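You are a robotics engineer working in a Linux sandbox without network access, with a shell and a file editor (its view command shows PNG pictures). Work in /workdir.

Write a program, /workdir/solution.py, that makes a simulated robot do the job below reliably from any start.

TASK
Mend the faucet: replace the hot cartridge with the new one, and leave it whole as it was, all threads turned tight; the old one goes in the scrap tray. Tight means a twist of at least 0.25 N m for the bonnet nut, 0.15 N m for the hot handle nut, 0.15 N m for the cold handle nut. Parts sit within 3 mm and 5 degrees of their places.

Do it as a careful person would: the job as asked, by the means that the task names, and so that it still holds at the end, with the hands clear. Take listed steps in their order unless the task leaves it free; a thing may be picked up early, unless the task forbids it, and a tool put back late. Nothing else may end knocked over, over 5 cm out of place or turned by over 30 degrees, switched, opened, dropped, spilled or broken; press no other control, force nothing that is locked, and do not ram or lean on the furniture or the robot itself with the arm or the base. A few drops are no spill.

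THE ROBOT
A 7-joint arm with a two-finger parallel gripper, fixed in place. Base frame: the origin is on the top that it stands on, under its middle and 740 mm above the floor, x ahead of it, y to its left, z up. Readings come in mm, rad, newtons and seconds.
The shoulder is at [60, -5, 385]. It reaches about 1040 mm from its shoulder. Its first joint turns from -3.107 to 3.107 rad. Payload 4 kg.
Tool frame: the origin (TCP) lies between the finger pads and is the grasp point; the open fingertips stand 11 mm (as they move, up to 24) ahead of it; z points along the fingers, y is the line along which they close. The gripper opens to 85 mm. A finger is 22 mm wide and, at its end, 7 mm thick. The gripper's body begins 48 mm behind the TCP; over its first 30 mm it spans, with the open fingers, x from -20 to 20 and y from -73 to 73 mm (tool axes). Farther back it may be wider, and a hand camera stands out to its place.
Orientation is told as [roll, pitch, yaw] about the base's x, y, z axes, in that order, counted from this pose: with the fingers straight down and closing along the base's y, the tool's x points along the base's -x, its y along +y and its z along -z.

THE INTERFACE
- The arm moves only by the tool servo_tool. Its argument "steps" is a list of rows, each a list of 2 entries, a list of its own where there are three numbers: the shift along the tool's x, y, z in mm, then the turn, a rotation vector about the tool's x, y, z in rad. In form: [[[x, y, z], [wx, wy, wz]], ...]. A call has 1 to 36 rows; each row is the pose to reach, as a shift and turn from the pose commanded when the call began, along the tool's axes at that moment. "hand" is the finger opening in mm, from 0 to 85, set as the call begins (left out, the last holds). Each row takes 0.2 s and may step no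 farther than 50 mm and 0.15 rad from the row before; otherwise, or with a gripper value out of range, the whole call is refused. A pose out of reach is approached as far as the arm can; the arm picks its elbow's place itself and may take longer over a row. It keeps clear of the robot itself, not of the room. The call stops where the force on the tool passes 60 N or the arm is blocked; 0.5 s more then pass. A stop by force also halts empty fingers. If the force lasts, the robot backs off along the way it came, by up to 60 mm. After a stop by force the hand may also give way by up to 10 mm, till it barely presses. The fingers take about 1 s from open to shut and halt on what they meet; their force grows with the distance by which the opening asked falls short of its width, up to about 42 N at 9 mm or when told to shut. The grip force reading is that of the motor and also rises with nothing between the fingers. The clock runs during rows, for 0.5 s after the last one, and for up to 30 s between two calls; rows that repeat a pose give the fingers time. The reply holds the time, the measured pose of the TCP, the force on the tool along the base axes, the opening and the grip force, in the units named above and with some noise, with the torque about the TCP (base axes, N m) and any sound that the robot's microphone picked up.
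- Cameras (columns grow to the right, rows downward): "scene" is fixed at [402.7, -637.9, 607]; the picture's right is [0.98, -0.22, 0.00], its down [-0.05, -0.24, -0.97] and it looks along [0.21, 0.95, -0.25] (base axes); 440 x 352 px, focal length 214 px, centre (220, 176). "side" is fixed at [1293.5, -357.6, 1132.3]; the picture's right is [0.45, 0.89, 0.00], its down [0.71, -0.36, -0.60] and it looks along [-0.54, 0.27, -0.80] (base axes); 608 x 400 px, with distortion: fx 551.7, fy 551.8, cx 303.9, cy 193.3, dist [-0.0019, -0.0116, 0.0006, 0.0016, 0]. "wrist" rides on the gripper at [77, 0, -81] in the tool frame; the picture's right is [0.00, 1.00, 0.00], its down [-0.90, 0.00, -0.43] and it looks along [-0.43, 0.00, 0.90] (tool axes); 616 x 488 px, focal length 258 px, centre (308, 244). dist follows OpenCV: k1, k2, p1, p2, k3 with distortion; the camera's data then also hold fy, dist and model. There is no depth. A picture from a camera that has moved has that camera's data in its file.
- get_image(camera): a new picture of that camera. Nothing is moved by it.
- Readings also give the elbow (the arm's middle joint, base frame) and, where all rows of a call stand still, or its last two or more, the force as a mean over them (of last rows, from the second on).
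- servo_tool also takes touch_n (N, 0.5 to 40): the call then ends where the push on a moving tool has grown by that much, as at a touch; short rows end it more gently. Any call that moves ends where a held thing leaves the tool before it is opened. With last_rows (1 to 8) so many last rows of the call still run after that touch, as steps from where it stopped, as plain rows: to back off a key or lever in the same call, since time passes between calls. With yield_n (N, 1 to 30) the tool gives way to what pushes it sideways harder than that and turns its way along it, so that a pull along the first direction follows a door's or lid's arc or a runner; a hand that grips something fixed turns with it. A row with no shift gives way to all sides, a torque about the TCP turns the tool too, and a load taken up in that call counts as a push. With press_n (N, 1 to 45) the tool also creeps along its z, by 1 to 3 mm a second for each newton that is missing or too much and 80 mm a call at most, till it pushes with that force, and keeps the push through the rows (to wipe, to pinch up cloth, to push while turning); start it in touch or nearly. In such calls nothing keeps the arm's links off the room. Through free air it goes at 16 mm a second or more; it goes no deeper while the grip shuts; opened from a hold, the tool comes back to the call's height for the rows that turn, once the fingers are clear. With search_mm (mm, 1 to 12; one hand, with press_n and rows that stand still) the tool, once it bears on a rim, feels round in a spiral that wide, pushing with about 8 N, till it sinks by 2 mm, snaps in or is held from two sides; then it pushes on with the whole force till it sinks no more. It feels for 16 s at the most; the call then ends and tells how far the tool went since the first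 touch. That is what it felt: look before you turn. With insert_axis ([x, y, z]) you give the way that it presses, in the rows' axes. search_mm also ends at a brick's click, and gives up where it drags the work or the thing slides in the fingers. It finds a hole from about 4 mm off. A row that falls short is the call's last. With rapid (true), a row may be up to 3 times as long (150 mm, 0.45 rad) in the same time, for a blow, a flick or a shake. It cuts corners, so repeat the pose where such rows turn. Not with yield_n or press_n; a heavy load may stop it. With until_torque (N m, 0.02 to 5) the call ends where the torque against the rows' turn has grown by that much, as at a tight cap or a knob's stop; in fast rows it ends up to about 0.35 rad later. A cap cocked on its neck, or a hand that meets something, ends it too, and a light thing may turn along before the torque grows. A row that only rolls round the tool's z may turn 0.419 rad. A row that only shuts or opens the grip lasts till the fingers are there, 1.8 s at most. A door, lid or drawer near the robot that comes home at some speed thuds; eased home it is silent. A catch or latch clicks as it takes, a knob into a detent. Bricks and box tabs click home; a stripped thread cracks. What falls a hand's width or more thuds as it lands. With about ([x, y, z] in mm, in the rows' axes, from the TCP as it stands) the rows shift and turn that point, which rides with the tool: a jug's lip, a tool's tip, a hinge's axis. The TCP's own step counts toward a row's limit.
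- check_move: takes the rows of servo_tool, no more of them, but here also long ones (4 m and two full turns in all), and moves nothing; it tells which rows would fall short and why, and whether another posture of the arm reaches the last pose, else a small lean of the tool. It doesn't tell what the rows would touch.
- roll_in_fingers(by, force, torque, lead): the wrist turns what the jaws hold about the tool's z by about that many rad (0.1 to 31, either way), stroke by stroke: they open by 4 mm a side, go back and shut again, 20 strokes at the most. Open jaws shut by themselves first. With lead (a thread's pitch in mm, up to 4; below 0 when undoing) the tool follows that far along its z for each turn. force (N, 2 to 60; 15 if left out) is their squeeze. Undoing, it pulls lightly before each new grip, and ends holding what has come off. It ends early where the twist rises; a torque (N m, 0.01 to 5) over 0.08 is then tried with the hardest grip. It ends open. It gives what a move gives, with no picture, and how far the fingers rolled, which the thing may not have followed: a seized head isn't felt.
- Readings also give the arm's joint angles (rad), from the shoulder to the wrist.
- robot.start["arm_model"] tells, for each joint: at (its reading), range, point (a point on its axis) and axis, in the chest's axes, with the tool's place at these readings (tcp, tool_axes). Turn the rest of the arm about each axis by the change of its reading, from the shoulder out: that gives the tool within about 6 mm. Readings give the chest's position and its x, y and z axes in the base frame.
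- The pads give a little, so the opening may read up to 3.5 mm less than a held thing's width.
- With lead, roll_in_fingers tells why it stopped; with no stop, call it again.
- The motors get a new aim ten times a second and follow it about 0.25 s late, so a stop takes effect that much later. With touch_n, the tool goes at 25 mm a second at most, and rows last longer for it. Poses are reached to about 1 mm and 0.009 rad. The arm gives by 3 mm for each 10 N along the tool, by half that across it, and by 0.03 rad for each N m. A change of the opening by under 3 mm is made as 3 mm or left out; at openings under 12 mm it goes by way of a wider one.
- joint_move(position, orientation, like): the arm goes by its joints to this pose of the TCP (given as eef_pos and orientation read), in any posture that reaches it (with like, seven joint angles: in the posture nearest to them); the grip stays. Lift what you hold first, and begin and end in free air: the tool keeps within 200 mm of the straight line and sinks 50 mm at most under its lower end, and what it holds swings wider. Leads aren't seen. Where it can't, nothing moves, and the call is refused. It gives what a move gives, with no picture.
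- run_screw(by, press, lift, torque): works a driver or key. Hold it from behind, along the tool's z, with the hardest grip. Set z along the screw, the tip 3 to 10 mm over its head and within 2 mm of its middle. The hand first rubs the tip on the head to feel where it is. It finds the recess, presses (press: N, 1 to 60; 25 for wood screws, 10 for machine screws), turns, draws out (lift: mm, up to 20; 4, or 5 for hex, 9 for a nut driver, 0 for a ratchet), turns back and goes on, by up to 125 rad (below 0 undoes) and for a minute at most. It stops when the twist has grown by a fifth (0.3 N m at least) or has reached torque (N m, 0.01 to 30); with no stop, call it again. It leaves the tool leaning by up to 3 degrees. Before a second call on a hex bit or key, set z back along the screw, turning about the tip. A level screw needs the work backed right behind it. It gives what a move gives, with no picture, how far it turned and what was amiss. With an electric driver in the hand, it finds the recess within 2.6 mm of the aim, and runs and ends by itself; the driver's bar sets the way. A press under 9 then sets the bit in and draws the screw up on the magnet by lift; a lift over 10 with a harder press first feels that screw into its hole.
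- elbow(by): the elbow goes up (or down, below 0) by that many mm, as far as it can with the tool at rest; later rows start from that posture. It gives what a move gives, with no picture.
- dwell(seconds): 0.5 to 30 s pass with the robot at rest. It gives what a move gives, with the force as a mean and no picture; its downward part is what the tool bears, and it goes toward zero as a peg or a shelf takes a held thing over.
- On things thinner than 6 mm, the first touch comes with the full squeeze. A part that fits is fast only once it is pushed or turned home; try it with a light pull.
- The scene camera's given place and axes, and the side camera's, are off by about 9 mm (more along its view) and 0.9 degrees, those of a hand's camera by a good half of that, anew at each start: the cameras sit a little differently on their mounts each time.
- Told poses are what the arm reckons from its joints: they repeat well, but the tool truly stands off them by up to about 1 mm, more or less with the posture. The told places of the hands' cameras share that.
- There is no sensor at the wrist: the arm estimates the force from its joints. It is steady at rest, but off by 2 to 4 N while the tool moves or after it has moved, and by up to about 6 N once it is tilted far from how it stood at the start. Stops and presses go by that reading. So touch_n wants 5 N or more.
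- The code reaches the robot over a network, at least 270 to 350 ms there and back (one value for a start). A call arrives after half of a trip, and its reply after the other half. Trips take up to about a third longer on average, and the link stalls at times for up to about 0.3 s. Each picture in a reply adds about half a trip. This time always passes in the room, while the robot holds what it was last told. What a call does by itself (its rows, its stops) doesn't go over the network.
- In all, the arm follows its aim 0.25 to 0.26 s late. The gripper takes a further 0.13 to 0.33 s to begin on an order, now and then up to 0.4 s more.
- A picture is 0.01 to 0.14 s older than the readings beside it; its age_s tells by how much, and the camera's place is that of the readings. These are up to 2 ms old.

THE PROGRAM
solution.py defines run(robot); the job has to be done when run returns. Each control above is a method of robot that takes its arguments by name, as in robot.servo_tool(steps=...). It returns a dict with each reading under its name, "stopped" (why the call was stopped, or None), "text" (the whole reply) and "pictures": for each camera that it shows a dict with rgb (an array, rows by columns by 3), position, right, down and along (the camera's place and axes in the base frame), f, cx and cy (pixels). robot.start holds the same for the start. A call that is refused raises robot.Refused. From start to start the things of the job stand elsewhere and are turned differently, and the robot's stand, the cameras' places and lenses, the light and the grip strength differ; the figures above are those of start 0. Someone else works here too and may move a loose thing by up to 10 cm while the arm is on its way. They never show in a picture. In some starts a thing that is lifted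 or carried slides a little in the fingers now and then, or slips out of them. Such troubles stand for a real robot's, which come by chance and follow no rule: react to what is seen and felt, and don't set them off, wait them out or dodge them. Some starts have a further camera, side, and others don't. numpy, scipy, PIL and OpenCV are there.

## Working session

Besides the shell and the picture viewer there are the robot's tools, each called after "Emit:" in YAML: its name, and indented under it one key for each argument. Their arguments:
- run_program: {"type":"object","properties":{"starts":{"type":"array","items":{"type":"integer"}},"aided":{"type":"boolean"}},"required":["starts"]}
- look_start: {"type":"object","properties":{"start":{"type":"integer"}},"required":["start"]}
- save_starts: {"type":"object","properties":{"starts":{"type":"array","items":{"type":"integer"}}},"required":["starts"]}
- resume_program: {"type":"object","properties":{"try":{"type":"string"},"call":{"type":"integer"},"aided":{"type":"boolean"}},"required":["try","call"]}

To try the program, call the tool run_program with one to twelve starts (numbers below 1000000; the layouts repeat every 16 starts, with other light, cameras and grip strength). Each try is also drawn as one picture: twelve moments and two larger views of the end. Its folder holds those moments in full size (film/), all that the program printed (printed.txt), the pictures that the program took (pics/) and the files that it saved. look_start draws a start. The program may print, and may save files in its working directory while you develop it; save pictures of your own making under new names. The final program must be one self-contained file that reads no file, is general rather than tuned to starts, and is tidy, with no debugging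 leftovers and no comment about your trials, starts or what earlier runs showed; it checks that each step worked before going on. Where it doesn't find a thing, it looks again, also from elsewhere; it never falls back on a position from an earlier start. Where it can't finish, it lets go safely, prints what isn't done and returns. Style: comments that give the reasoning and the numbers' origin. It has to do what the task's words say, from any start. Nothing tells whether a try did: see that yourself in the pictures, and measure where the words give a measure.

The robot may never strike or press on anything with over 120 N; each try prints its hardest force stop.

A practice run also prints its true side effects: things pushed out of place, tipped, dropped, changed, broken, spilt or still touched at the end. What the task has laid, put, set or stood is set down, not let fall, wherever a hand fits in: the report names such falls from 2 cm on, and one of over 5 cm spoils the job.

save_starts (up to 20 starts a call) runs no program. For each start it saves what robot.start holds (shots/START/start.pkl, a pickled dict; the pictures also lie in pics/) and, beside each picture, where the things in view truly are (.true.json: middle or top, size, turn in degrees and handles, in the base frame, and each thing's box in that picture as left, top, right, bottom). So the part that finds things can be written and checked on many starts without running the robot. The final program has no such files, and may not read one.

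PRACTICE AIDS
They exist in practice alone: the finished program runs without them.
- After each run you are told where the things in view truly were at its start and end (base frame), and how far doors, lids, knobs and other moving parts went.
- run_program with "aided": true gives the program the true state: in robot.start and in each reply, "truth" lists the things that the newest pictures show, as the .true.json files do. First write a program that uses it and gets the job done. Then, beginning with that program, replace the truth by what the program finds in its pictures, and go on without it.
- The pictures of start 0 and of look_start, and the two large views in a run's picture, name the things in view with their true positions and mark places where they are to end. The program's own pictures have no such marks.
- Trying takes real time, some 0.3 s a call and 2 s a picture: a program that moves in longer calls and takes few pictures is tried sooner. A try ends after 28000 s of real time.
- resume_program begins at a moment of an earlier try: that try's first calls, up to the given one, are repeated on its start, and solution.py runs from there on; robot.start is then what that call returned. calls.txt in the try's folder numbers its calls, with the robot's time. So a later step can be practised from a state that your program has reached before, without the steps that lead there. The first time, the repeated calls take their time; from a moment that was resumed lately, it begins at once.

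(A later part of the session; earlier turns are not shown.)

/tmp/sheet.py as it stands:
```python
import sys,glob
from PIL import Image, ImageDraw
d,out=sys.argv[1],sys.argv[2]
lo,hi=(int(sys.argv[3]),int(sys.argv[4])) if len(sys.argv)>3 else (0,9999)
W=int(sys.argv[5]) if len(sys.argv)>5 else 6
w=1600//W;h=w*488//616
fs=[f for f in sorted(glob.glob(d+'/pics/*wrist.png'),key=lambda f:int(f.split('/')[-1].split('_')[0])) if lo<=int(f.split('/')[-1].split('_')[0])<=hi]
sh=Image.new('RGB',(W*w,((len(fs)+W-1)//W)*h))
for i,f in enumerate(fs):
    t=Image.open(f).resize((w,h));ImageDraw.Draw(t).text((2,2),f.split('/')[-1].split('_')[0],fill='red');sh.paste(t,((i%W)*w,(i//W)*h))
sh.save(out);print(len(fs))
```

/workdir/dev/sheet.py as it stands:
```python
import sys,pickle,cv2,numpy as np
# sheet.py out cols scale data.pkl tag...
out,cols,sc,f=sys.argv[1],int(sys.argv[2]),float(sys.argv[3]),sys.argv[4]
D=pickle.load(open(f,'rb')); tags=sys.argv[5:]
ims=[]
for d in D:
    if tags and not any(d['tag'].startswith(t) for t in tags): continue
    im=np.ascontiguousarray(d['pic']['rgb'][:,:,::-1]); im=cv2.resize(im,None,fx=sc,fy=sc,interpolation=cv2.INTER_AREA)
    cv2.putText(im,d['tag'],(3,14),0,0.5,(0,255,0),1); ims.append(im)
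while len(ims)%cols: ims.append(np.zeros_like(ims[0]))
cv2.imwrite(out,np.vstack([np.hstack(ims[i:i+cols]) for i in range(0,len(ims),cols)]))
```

Emit:
run_program:
  starts: [6013,6014,6015,6016,6017,6018,6019,6020,6021,6022,6023,6024]

```text
start 6013: the program ran to its end; ended at 921 s after 397 calls; force stops 0; side effects: none; picture: runs/059_start6013/film.png
truly, at the start (base frame, mm): new cartridge middle [777.0, -176.0, 40.0], turned 97.0 degrees; trim bell middle [499.0, -60.0, 83.0], turned 0.0 degrees; cross handle middle [499.0, -60.0, 121.0], turned 0.0 degrees; trim bell middle [701.0, -60.0, 83.0], turned 0.0 degrees; cross handle middle [701.0, -60.0, 121.0], turned 0.0 degrees; hot handle nut middle [499.0, -60.0, 135.0], turned 0.0 degrees; cold handle nut middle [701.0, -60.0, 135.0], turned 0.0 degrees; scrap tray inside top [848.0, 26.0, 4.0], turned -69.0 degrees; leaflet middle [457.0, 281.0, 133.0], turned 6.0 degrees
truly, at the end (base frame, mm): new cartridge middle [499.0, -60.0, 95.0], turned 98.0 degrees; trim bell middle [499.0, -60.0, 83.0], turned 0.0 degrees; cross handle middle [500.0, -60.0, 121.0], turned 0.0 degrees; trim bell middle [701.0, -60.0, 83.0], turned 0.0 degrees; cross handle middle [701.0, -60.0, 121.0], turned 0.0 degrees; hot handle nut middle [499.0, -60.0, 135.0], turned -16.0 degrees; cold handle nut middle [701.0, -60.0, 135.0], turned -2.0 degrees; hot cartridge middle [841.0, 20.0, 44.0], turned -1.0 degrees; scrap tray inside top [848.0, 26.0, 4.0], turned -69.0 degrees; scrap tray middle [848.0, 26.0, 14.0], turned -69.0 degrees
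While fitting the bonnet nut: it slipped out of the fingers.
The faucet is mended.

start 6014: the program ran to its end; ended at 964 s after 409 calls; force stops 0; side effects: none; picture: runs/059_start6014/film.png
truly, at the start (base frame, mm): new cartridge middle [789.0, -155.0, 40.0], turned -132.0 degrees; trim bell middle [399.0, -60.0, 83.0], turned 0.0 degrees; cross handle middle [399.0, -60.0, 121.0], turned 0.0 degrees; trim bell middle [601.0, -60.0, 83.0], turned 0.0 degrees; cross handle middle [601.0, -60.0, 121.0], turned 0.0 degrees; hot handle nut middle [399.0, -60.0, 135.0], turned 0.0 degrees; cold handle nut middle [601.0, -60.0, 135.0], turned 0.0 degrees; scrap tray inside top [793.0, 104.0, 4.0], turned -22.0 degrees; leaflet middle [439.0, 260.0, 133.0], turned -19.0 degrees
truly, at the end (base frame, mm): new cartridge middle [399.0, -60.0, 95.0], turned -132.0 degrees; trim bell middle [399.0, -60.0, 83.0], turned 0.0 degrees; cross handle middle [399.0, -60.0, 121.0], turned 2.0 degrees; trim bell middle [601.0, -60.0, 83.0], turned 0.0 degrees; cross handle middle [601.0, -60.0, 121.0], turned 0.0 degrees; hot handle nut middle [399.0, -60.0, 135.0], turned -15.0 degrees; cold handle nut middle [601.0, -60.0, 135.0], turned -5.0 degrees; hot cartridge middle [778.0, 109.0, 44.0], turned 0.0 degrees; scrap tray inside top [793.0, 104.0, 4.0], turned -22.0 degrees; scrap tray middle [793.0, 104.0, 14.0], turned -22.0 degrees; leaflet middle [439.0, 260.0, 133.0], turned -19.0 degrees
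The faucet is mended.

start 6015: the program ran to its end; ended at 895 s after 375 calls; force stops 0; side effects: none; picture: runs/059_start6015/film.png
truly, at the start (base frame, mm): new cartridge middle [828.0, -96.0, 40.0], turned -131.0 degrees; trim bell middle [399.0, -10.0, 83.0], turned 0.0 degrees; cross handle middle [399.0, -10.0, 121.0], turned 0.0 degrees; trim bell middle [601.0, -10.0, 83.0], turned 0.0 degrees; cross handle middle [601.0, -10.0, 121.0], turned 0.0 degrees; hot handle nut middle [399.0, -10.0, 135.0], turned 0.0 degrees; cold handle nut middle [601.0, -10.0, 135.0], turned 0.0 degrees; scrap tray inside top [760.0, 91.0, 4.0], turned 172.0 degrees
truly, at the end (base frame, mm): new cartridge middle [399.0, -10.0, 95.0], turned -131.0 degrees; trim bell middle [399.0, -10.0, 83.0], turned 0.0 degrees; cross handle middle [399.0, -10.0, 121.0], turned 0.0 degrees; trim bell middle [601.0, -10.0, 83.0], turned 0.0 degrees; cross handle middle [601.0, -10.0, 121.0], turned 0.0 degrees; hot handle nut middle [399.0, -10.0, 135.0], turned -35.0 degrees; cold handle nut middle [601.0, -10.0, 135.0], turned -2.0 degrees; hot cartridge middle [763.0, 89.0, 44.0], turned 0.0 degrees; scrap tray inside top [760.0, 91.0, 4.0], turned 172.0 degrees; scrap tray middle [760.0, 91.0, 14.0], turned 172.0 degrees; leaflet middle [416.0, 238.0, 133.0], turned 8.0 degrees
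The faucet is mended.

start 6016: the program ran to its end; ended at 855 s after 361 calls; force stops 0; side effects: none; picture: runs/059_start6016/film.png
truly, at the start (base frame, mm): new cartridge middle [747.0, 84.0, 40.0], turned 94.0 degrees; trim bell middle [449.0, 40.0, 83.0], turned 0.0 degrees; cross handle middle [449.0, 40.0, 121.0], turned 0.0 degrees; trim bell middle [651.0, 40.0, 83.0], turned 0.0 degrees; cross handle middle [651.0, 40.0, 121.0], turned 0.0 degrees; hot handle nut middle [449.0, 40.0, 135.0], turned 0.0 degrees; cold handle nut middle [651.0, 40.0, 135.0], turned 0.0 degrees; scrap tray inside top [894.0, 72.0, 4.0], turned 15.0 degrees; leaflet middle [370.0, 375.0, 133.0], turned 15.0 degrees
truly, at the end (base frame, mm): new cartridge middle [449.0, 40.0, 95.0], turned 94.0 degrees; trim bell middle [449.0, 40.0, 83.0], turned 0.0 degrees; cross handle middle [449.0, 40.0, 121.0], turned 1.0 degrees; trim bell middle [651.0, 40.0, 83.0], turned 0.0 degrees; cross handle middle [651.0, 40.0, 121.0], turned 0.0 degrees; hot handle nut middle [449.0, 40.0, 135.0], turned -18.0 degrees; cold handle nut middle [651.0, 40.0, 135.0], turned -4.0 degrees; hot cartridge middle [879.0, 67.0, 44.0], turned 1.0 degrees; scrap tray inside top [894.0, 72.0, 4.0], turned 15.0 degrees; scrap tray middle [894.0, 72.0, 14.0], turned 15.0 degrees
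The faucet is mended.

start 6017: the program ran to its end; ended at 937 s after 464 calls; force stops 0; side effects: none; picture: runs/059_start6017/film.png
truly, at the start (base frame, mm): new cartridge middle [786.0, -204.0, 40.0], turned -87.0 degrees; trim bell middle [449.0, -110.0, 83.0], turned 0.0 degrees; cross handle middle [449.0, -110.0, 121.0], turned 0.0 degrees; trim bell middle [651.0, -110.0, 83.0], turned 0.0 degrees; cross handle middle [651.0, -110.0, 121.0], turned 0.0 degrees; hot handle nut middle [449.0, -110.0, 135.0], turned 0.0 degrees; cold handle nut middle [651.0, -110.0, 135.0], turned 0.0 degrees; scrap tray inside top [828.0, 33.0, 4.0], turned 7.0 degrees
truly, at the end (base frame, mm): new cartridge middle [786.0, -204.0, 40.0], turned -87.0 degrees; trim bell middle [611.0, 2.0, 24.0], turned 87.0 degrees; cross handle middle [303.0, -129.0, 7.0], turned 0.0 degrees; trim bell middle [651.0, -110.0, 83.0], turned 0.0 degrees; cross handle middle [651.0, -110.0, 121.0], turned 0.0 degrees; bonnet nut middle [485.0, 66.0, 23.0], turned -9.0 degrees; hot handle nut middle [318.0, -39.0, 7.0], turned -24.0 degrees; cold handle nut middle [651.0, -110.0, 135.0], turned 0.0 degrees; scrap tray inside top [828.0, 33.0, 4.0], turned 7.0 degrees
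While taking off the trim bell: it slipped out of the fingers.
While taking off the bonnet nut: it slipped out of the fingers.
While scrapping the old cartridge: the fingers closed to 0 mm, not to 13.
Stopped: the old cartridge was not found. Not done: scrapping the old cartridge, fitting the new cartridge, fitting the bonnet nut, fitting the trim bell, fitting the cross handle, fitting the handle nut, checking the cold handle nut.

start 6018: the program ran to its end; ended at 874 s after 359 calls; force stops 0; side effects: none; picture: runs/059_start6018/film.png
truly, at the start (base frame, mm): new cartridge middle [679.0, -39.0, 40.0], turned -18.0 degrees; trim bell middle [399.0, 40.0, 83.0], turned 0.0 degrees; cross handle middle [399.0, 40.0, 121.0], turned 0.0 degrees; trim bell middle [601.0, 40.0, 83.0], turned 0.0 degrees; cross handle middle [601.0, 40.0, 121.0], turned 0.0 degrees; hot handle nut middle [399.0, 40.0, 135.0], turned 0.0 degrees; cold handle nut middle [601.0, 40.0, 135.0], turned 0.0 degrees; scrap tray inside top [820.0, 87.0, 4.0], turned -32.0 degrees; leaflet middle [315.0, 380.0, 133.0], turned 0.0 degrees
truly, at the end (base frame, mm): new cartridge middle [399.0, 40.0, 95.0], turned -17.0 degrees; trim bell middle [399.0, 40.0, 83.0], turned 0.0 degrees; cross handle middle [399.0, 39.0, 121.0], turned 0.0 degrees; trim bell middle [601.0, 40.0, 83.0], turned 0.0 degrees; cross handle middle [601.0, 40.0, 121.0], turned 0.0 degrees; hot handle nut middle [399.0, 40.0, 135.0], turned -29.0 degrees; cold handle nut middle [601.0, 40.0, 135.0], turned -5.0 degrees; hot cartridge middle [783.0, 97.0, 44.0], turned 1.0 degrees; scrap tray inside top [820.0, 87.0, 4.0], turned -32.0 degrees; scrap tray middle [820.0, 87.0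, 14.0], turned -32.0 degrees
The faucet is mended.

start 6019: the program ran to its end; ended at 867 s after 362 calls; force stops 0; side effects: none; picture: runs/059_start6019/film.png
truly, at the start (base frame, mm): new cartridge middle [710.0, -22.0, 40.0], turned 145.0 degrees; trim bell middle [399.0, 40.0, 83.0], turned 0.0 degrees; cross handle middle [399.0, 40.0, 121.0], turned 0.0 degrees; trim bell middle [601.0, 40.0, 83.0], turned 0.0 degrees; cross handle middle [601.0, 40.0, 121.0], turned 0.0 degrees; hot handle nut middle [399.0, 40.0, 135.0], turned 0.0 degrees; cold handle nut middle [601.0, 40.0, 135.0], turned 0.0 degrees; scrap tray inside top [814.0, 170.0, 4.0], turned 2.0 degrees
truly, at the end (base frame, mm): new cartridge middle [400.0, 40.0, 95.0], turned 145.0 degrees; trim bell middle [399.0, 40.0, 83.0], turned -1.0 degrees; cross handle middle [400.0, 40.0, 121.0], turned 0.0 degrees; trim bell middle [601.0, 40.0, 83.0], turned 0.0 degrees; cross handle middle [601.0, 40.0, 121.0], turned 0.0 degrees; hot handle nut middle [399.0, 40.0, 135.0], turned -13.0 degrees; cold handle nut middle [601.0, 40.0, 135.0], turned -8.0 degrees; hot cartridge middle [777.0, 157.0, 44.0], turned 73.0 degrees; scrap tray inside top [814.0, 170.0, 4.0], turned 2.0 degrees; scrap tray middle [814.0, 170.0, 14.0], turned 2.0 degrees
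The faucet is mended.

start 6020: the program ran to its end; ended at 1224 s after 541 calls; force stops 0; side effects: none; picture: runs/059_start6020/film.png
truly, at the start (base frame, mm): new cartridge middle [624.0, -139.0, 40.0], turned 163.0 degrees; trim bell middle [680.0, -312.0, 83.0], turned 135.0 degrees; cross handle middle [680.0, -312.0, 121.0], turned 135.0 degrees; trim bell middle [537.0, -169.0, 83.0], turned 135.0 degrees; cross handle middle [537.0, -169.0, 121.0], turned 135.0 degrees; hot handle nut middle [680.0, -312.0, 135.0], turned 135.0 degrees; cold handle nut middle [537.0, -169.0, 135.0], turned 135.0 degrees; scrap tray inside top [324.0, -50.0, 4.0], turned 173.0 degrees
truly, at the end (base frame, mm): new cartridge middle [680.0, -312.0, 95.0], turned -105.0 degrees; trim bell middle [680.0, -312.0, 83.0], turned 171.0 degrees; cross handle middle [680.0, -312.0, 121.0], turned 137.0 degrees; trim bell middle [537.0, -169.0, 83.0], turned 135.0 degrees; cross handle middle [537.0, -169.0, 121.0], turned 135.0 degrees; hot handle nut middle [680.0, -312.0, 135.0], turned 117.0 degrees; cold handle nut middle [537.0, -169.0, 135.0], turned 130.0 degrees; hot cartridge middle [323.0, -53.0, 44.0], turned 107.0 degrees; scrap tray inside top [324.0, -50.0, 4.0], turned 173.0 degrees; scrap tray middle [324.0, -50.0, 14.0], turned 173.0 degrees
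While fitting the trim bell: it slipped out of the fingers.
The faucet is mended.

start 6021: the program ran to its end; ended at 1244 s after 523 calls; force stops 0; side effects: none; picture: runs/059_start6021/film.png
truly, at the start (base frame, mm): new cartridge middle [803.0, -104.0, 40.0], turned -135.0 degrees; trim bell middle [349.0, -10.0, 83.0], turned 0.0 degrees; cross handle middle [349.0, -10.0, 121.0], turned 0.0 degrees; trim bell middle [551.0, -10.0, 83.0], turned 0.0 degrees; cross handle middle [551.0, -10.0, 121.0], turned 0.0 degrees; hot handle nut middle [349.0, -10.0, 135.0], turned 0.0 degrees; cold handle nut middle [551.0, -10.0, 135.0], turned 0.0 degrees; scrap tray inside top [723.0, 80.0, 4.0], turned -10.0 degrees; leaflet middle [314.0, 356.0, 133.0], turned 16.0 degrees
truly, at the end (base frame, mm): new cartridge middle [349.0, -10.0, 95.0], turned -139.0 degrees; trim bell middle [349.0, -10.0, 83.0], turned 3.0 degrees; cross handle middle [349.0, -10.0, 121.0], turned -1.0 degrees; trim bell middle [551.0, -10.0, 83.0], turned 0.0 degrees; cross handle middle [551.0, -10.0, 121.0], turned 0.0 degrees; hot handle nut middle [349.0, -10.0, 135.0], turned -145.0 degrees; cold handle nut middle [551.0, -10.0, 135.0], turned -5.0 degrees; hot cartridge middle [726.0, 77.0, 44.0], turned 0.0 degrees; scrap tray inside top [723.0, 80.0, 4.0], turned -10.0 degrees; scrap tray middle [723.0, 80.0, 14.0], turned -10.0 degrees
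While taking off the handle nut: it slipped out of the fingers.
While fitting the new cartridge: it slipped out of the fingers.
While fitting the handle nut: the arm was stopped in free air: out of reach.
While fitting the handle nut: the arm was stopped in free air: out of reach.
The faucet is mended.

start 6022: the program ran to its end; ended at 956 s after 393 calls; force stops 0; side effects: none; picture: runs/059_start6022/film.png
truly, at the start (base frame, mm): new cartridge middle [507.0, 126.0, 40.0], turned 33.0 degrees; trim bell middle [349.0, 40.0, 83.0], turned 0.0 degrees; cross handle middle [349.0, 40.0, 121.0], turned 0.0 degrees; trim bell middle [551.0, 40.0, 83.0], turned 0.0 degrees; cross handle middle [551.0, 40.0, 121.0], turned 0.0 degrees; hot handle nut middle [349.0, 40.0, 135.0], turned 0.0 degrees; cold handle nut middle [551.0, 40.0, 135.0], turned 0.0 degrees; scrap tray inside top [713.0, 147.0, 4.0], turned 179.0 degrees
truly, at the end (base frame, mm): new cartridge middle [350.0, 40.0, 96.0], turned -27.0 degrees; trim bell middle [211.0, 311.0, 23.0], turned -99.0 degrees; cross handle middle [415.0, 200.0, 7.0], turned 0.0 degrees; trim bell middle [551.0, 40.0, 83.0], turned 0.0 degrees; cross handle middle [551.0, 40.0, 121.0], turned 0.0 degrees; bonnet nut middle [349.0, 40.0, 79.0], turned 49.0 degrees; hot handle nut middle [279.0, 158.0, 7.0], turned -18.0 degrees; cold handle nut middle [551.0, 40.0, 135.0], turned 0.0 degrees; hot cartridge middle [717.0, 148.0, 44.0], turned 0.0 degrees; scrap tray inside top [713.0, 147.0, 4.0], turned 179.0 degrees; leaflet middle [428.0, 390.0, 133.0], turned 20.0 degrees
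While taking off the handle nut: it slipped out of the fingers.
While fitting the trim bell: it slipped out of the fingers.
Stopped: the hand cannot get at the trim bell. Not done: fitting the trim bell, fitting the cross handle, fitting the handle nut, checking the cold handle nut.

start 6023: the program ran to its end; ended at 1911 s after 892 calls; force stops 0; side effects: none; picture: runs/059_start6023/film.png
truly, at the start (base frame, mm): new cartridge middle [675.0, -123.0, 40.0], turned -88.0 degrees; trim bell middle [349.0, -110.0, 83.0], turned 0.0 degrees; cross handle middle [349.0, -110.0, 121.0], turned 0.0 degrees; trim bell middle [551.0, -110.0, 83.0], turned 0.0 degrees; cross handle middle [551.0, -110.0, 121.0], turned 0.0 degrees; hot handle nut middle [349.0, -110.0, 135.0], turned 0.0 degrees; cold handle nut middle [551.0, -110.0, 135.0], turned 0.0 degrees; scrap tray inside top [716.0, 9.0, 4.0], turned 31.0 degrees
truly, at the end (base frame, mm): new cartridge middle [349.0, -110.0, 95.0], turned -89.0 degrees; trim bell middle [349.0, -110.0, 83.0], turned 95.0 degrees; cross handle middle [349.0, -111.0, 121.0], turned 0.0 degrees; trim bell middle [551.0, -110.0, 83.0], turned 0.0 degrees; cross handle middle [551.0, -110.0, 121.0], turned 0.0 degrees; hot handle nut middle [349.0, -110.0, 135.0], turned -10.0 degrees; cold handle nut middle [551.0, -110.0, 135.0], turned -5.0 degrees; hot cartridge middle [714.0, 13.0, 15.0], turned 29.0 degrees; scrap tray inside top [716.0, 9.0, 4.0], turned 31.0 degrees; leaflet middle [360.0, 119.0, 133.0], turned 14.0 degrees; scrap tray middle [716.0, 9.0, 14.0], turned 31.0 degrees
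While scrapping the old cartridge: it slipped out of the fingers.
While scrapping the old cartridge: it slipped out of the fingers.
The faucet is mended.

start 6024: the program ran to its end; ended at 883 s after 381 calls; force stops 0; side effects: none; picture: runs/059_start6024/film.png
truly, at the start (base frame, mm): new cartridge middle [761.0, 60.0, 40.0], turned 26.0 degrees; trim bell middle [399.0, -10.0, 83.0], turned 0.0 degrees; cross handle middle [399.0, -10.0, 121.0], turned 0.0 degrees; trim bell middle [601.0, -10.0, 83.0], turned 0.0 degrees; cross handle middle [601.0, -10.0, 121.0], turned 0.0 degrees; hot handle nut middle [399.0, -10.0, 135.0], turned 0.0 degrees; cold handle nut middle [601.0, -10.0, 135.0], turned 0.0 degrees; scrap tray inside top [755.0, 182.0, 4.0], turned 6.0 degrees; leaflet middle [402.0, 318.0, 133.0], turned 14.0 degrees
truly, at the end (base frame, mm): new cartridge middle [399.0, -10.0, 95.0], turned 26.0 degrees; trim bell middle [399.0, -10.0, 83.0], turned 0.0 degrees; cross handle middle [399.0, -10.0, 121.0], turned -2.0 degrees; trim bell middle [601.0, -10.0, 83.0], turned 0.0 degrees; cross handle middle [601.0, -10.0, 121.0], turned 0.0 degrees; hot handle nut middle [399.0, -10.0, 135.0], turned -12.0 degrees; cold handle nut middle [601.0, -10.0, 135.0], turned -5.0 degrees; hot cartridge middle [758.0, 181.0, 44.0], turned 0.0 degrees; scrap tray inside top [755.0, 182.0, 4.0], turned 6.0 degrees; scrap tray middle [755.0, 182.0, 14.0], turned 6.0 degrees
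While fitting the cross handle: it has slid in the fingers.
The faucet is mended.
```

```bash
cd /workdir && ls runs/059_start6017/pics/*wrist.png | xargs -n1 basename | cut -d_ -f1 | tr '\n' ' '; python3 /tmp/sheet.py runs/059_start6017 /tmp/s.png 215 400 7
```

```text
000 001 005 008 010 013 015 018 020 023 025 028 030 033 041 046 051 116 144 171 175 180 185 189 193 261 277 281 285 290 294 298 305 309 313 322 326 330 334 339 343 348 352 357 361 365 369 377 381 385 388 392 397 401 406 411 417 421 425 430 435 439 442 446 450 456 461 465 473 477 482 488 492 496 506 511 516 28
```

View /tmp/s.png

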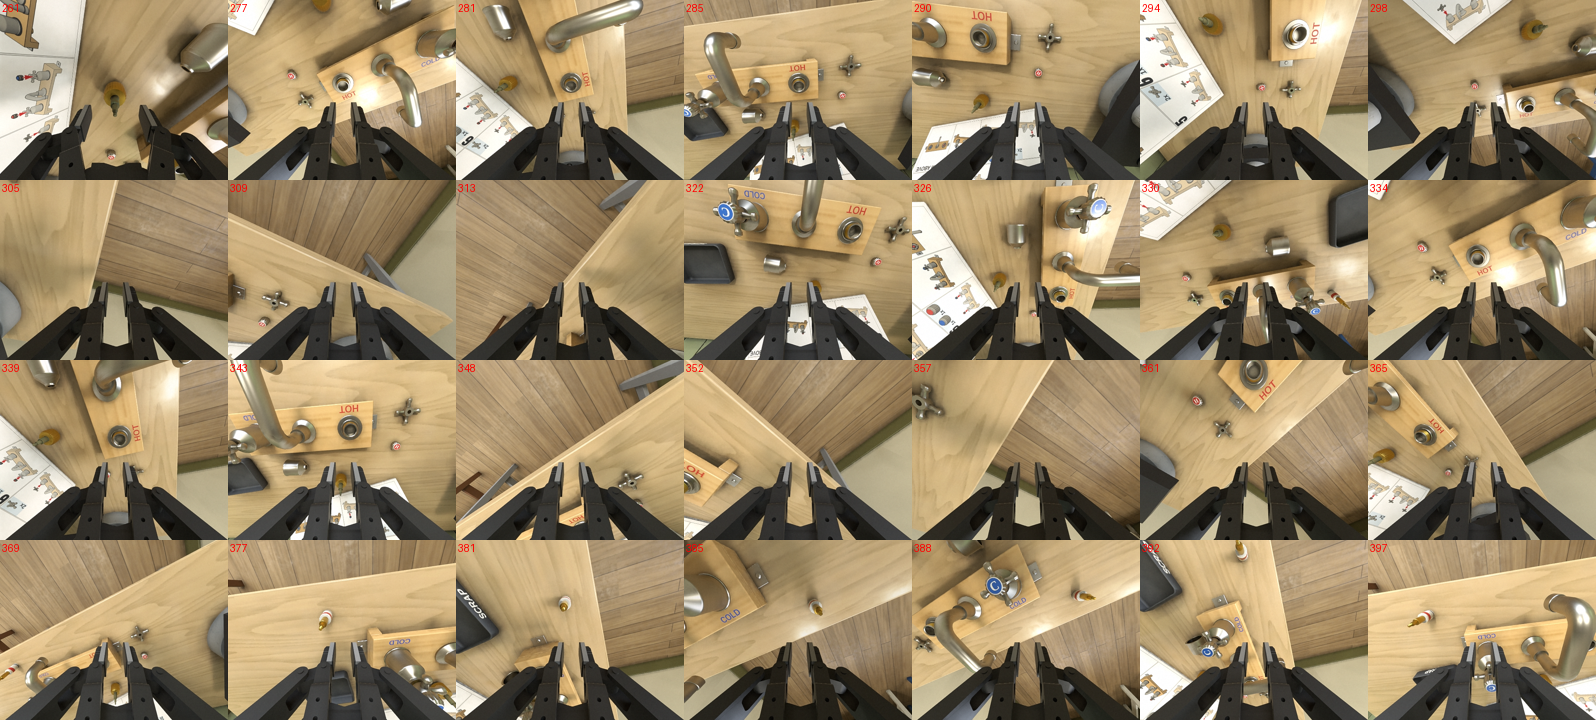

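View /workdir/runs/059_start6017/film.png

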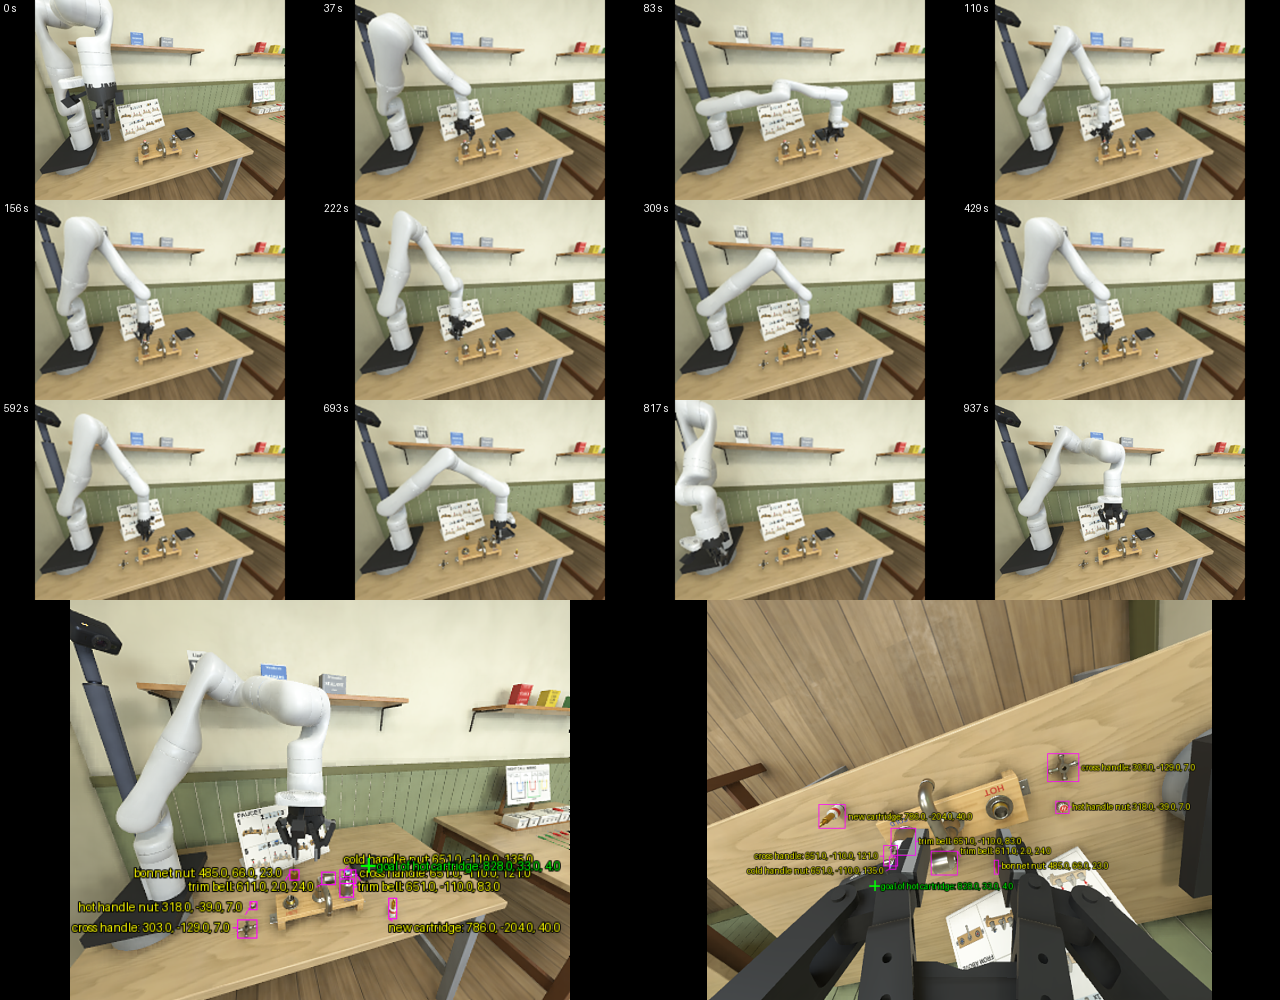

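```bash
cd /workdir && python3 /tmp/sheet.py runs/059_start6022 /tmp/s.png 335 999 5; awk 'NR>=175 && NR<=250' runs/059_start6017/calls.txt | tr '\n' ';' | sed 's/ s servo_tool//g'
```

```text
30
175 360.8;176 364.8;177 366.0;178 367.7;179 371.6;180 373.1;181 377.0;182 378.3;183 380.4;184 384.3;185 385.8;186 389.7;187 390.9;188 393.6;189 397.6;190 399.8;191 403.7;192 405.0;193 407.1;194 411.0;195 413.1;196 414.3;197 415.5;198 416.8;199 418.0;200 419.5;201 422.3 s dwell;202 423.6;203 424.8;204 426.0;205 427.2;206 428.5;207 429.8;208 431.8;209 434.2;210 436.2;211 438.3;212 440.3;213 441.9;214 443.2;215 444.4;216 445.6;217 448.2;218 450.1;219 451.7;220 452.0 s get_image;221 454.3;222 456.3;223 458.4;224 460.4;225 461.7;226 462.9;227 466.6;228 468.4;229 471.2 s dwell;230 472.6;231 474.7;232 476.7;233 478.7;234 480.8;235 481.1 s get_image;236 483.3;237 485.3;238 487.4;239 487.8 s get_image;240 490.0;241 492.1;242 494.1;243 494.4 s get_image;244 502.9;245 504.9;246 506.1;247 506.5 s get_image;248 508.7;249 510.7;250 512.8;
```

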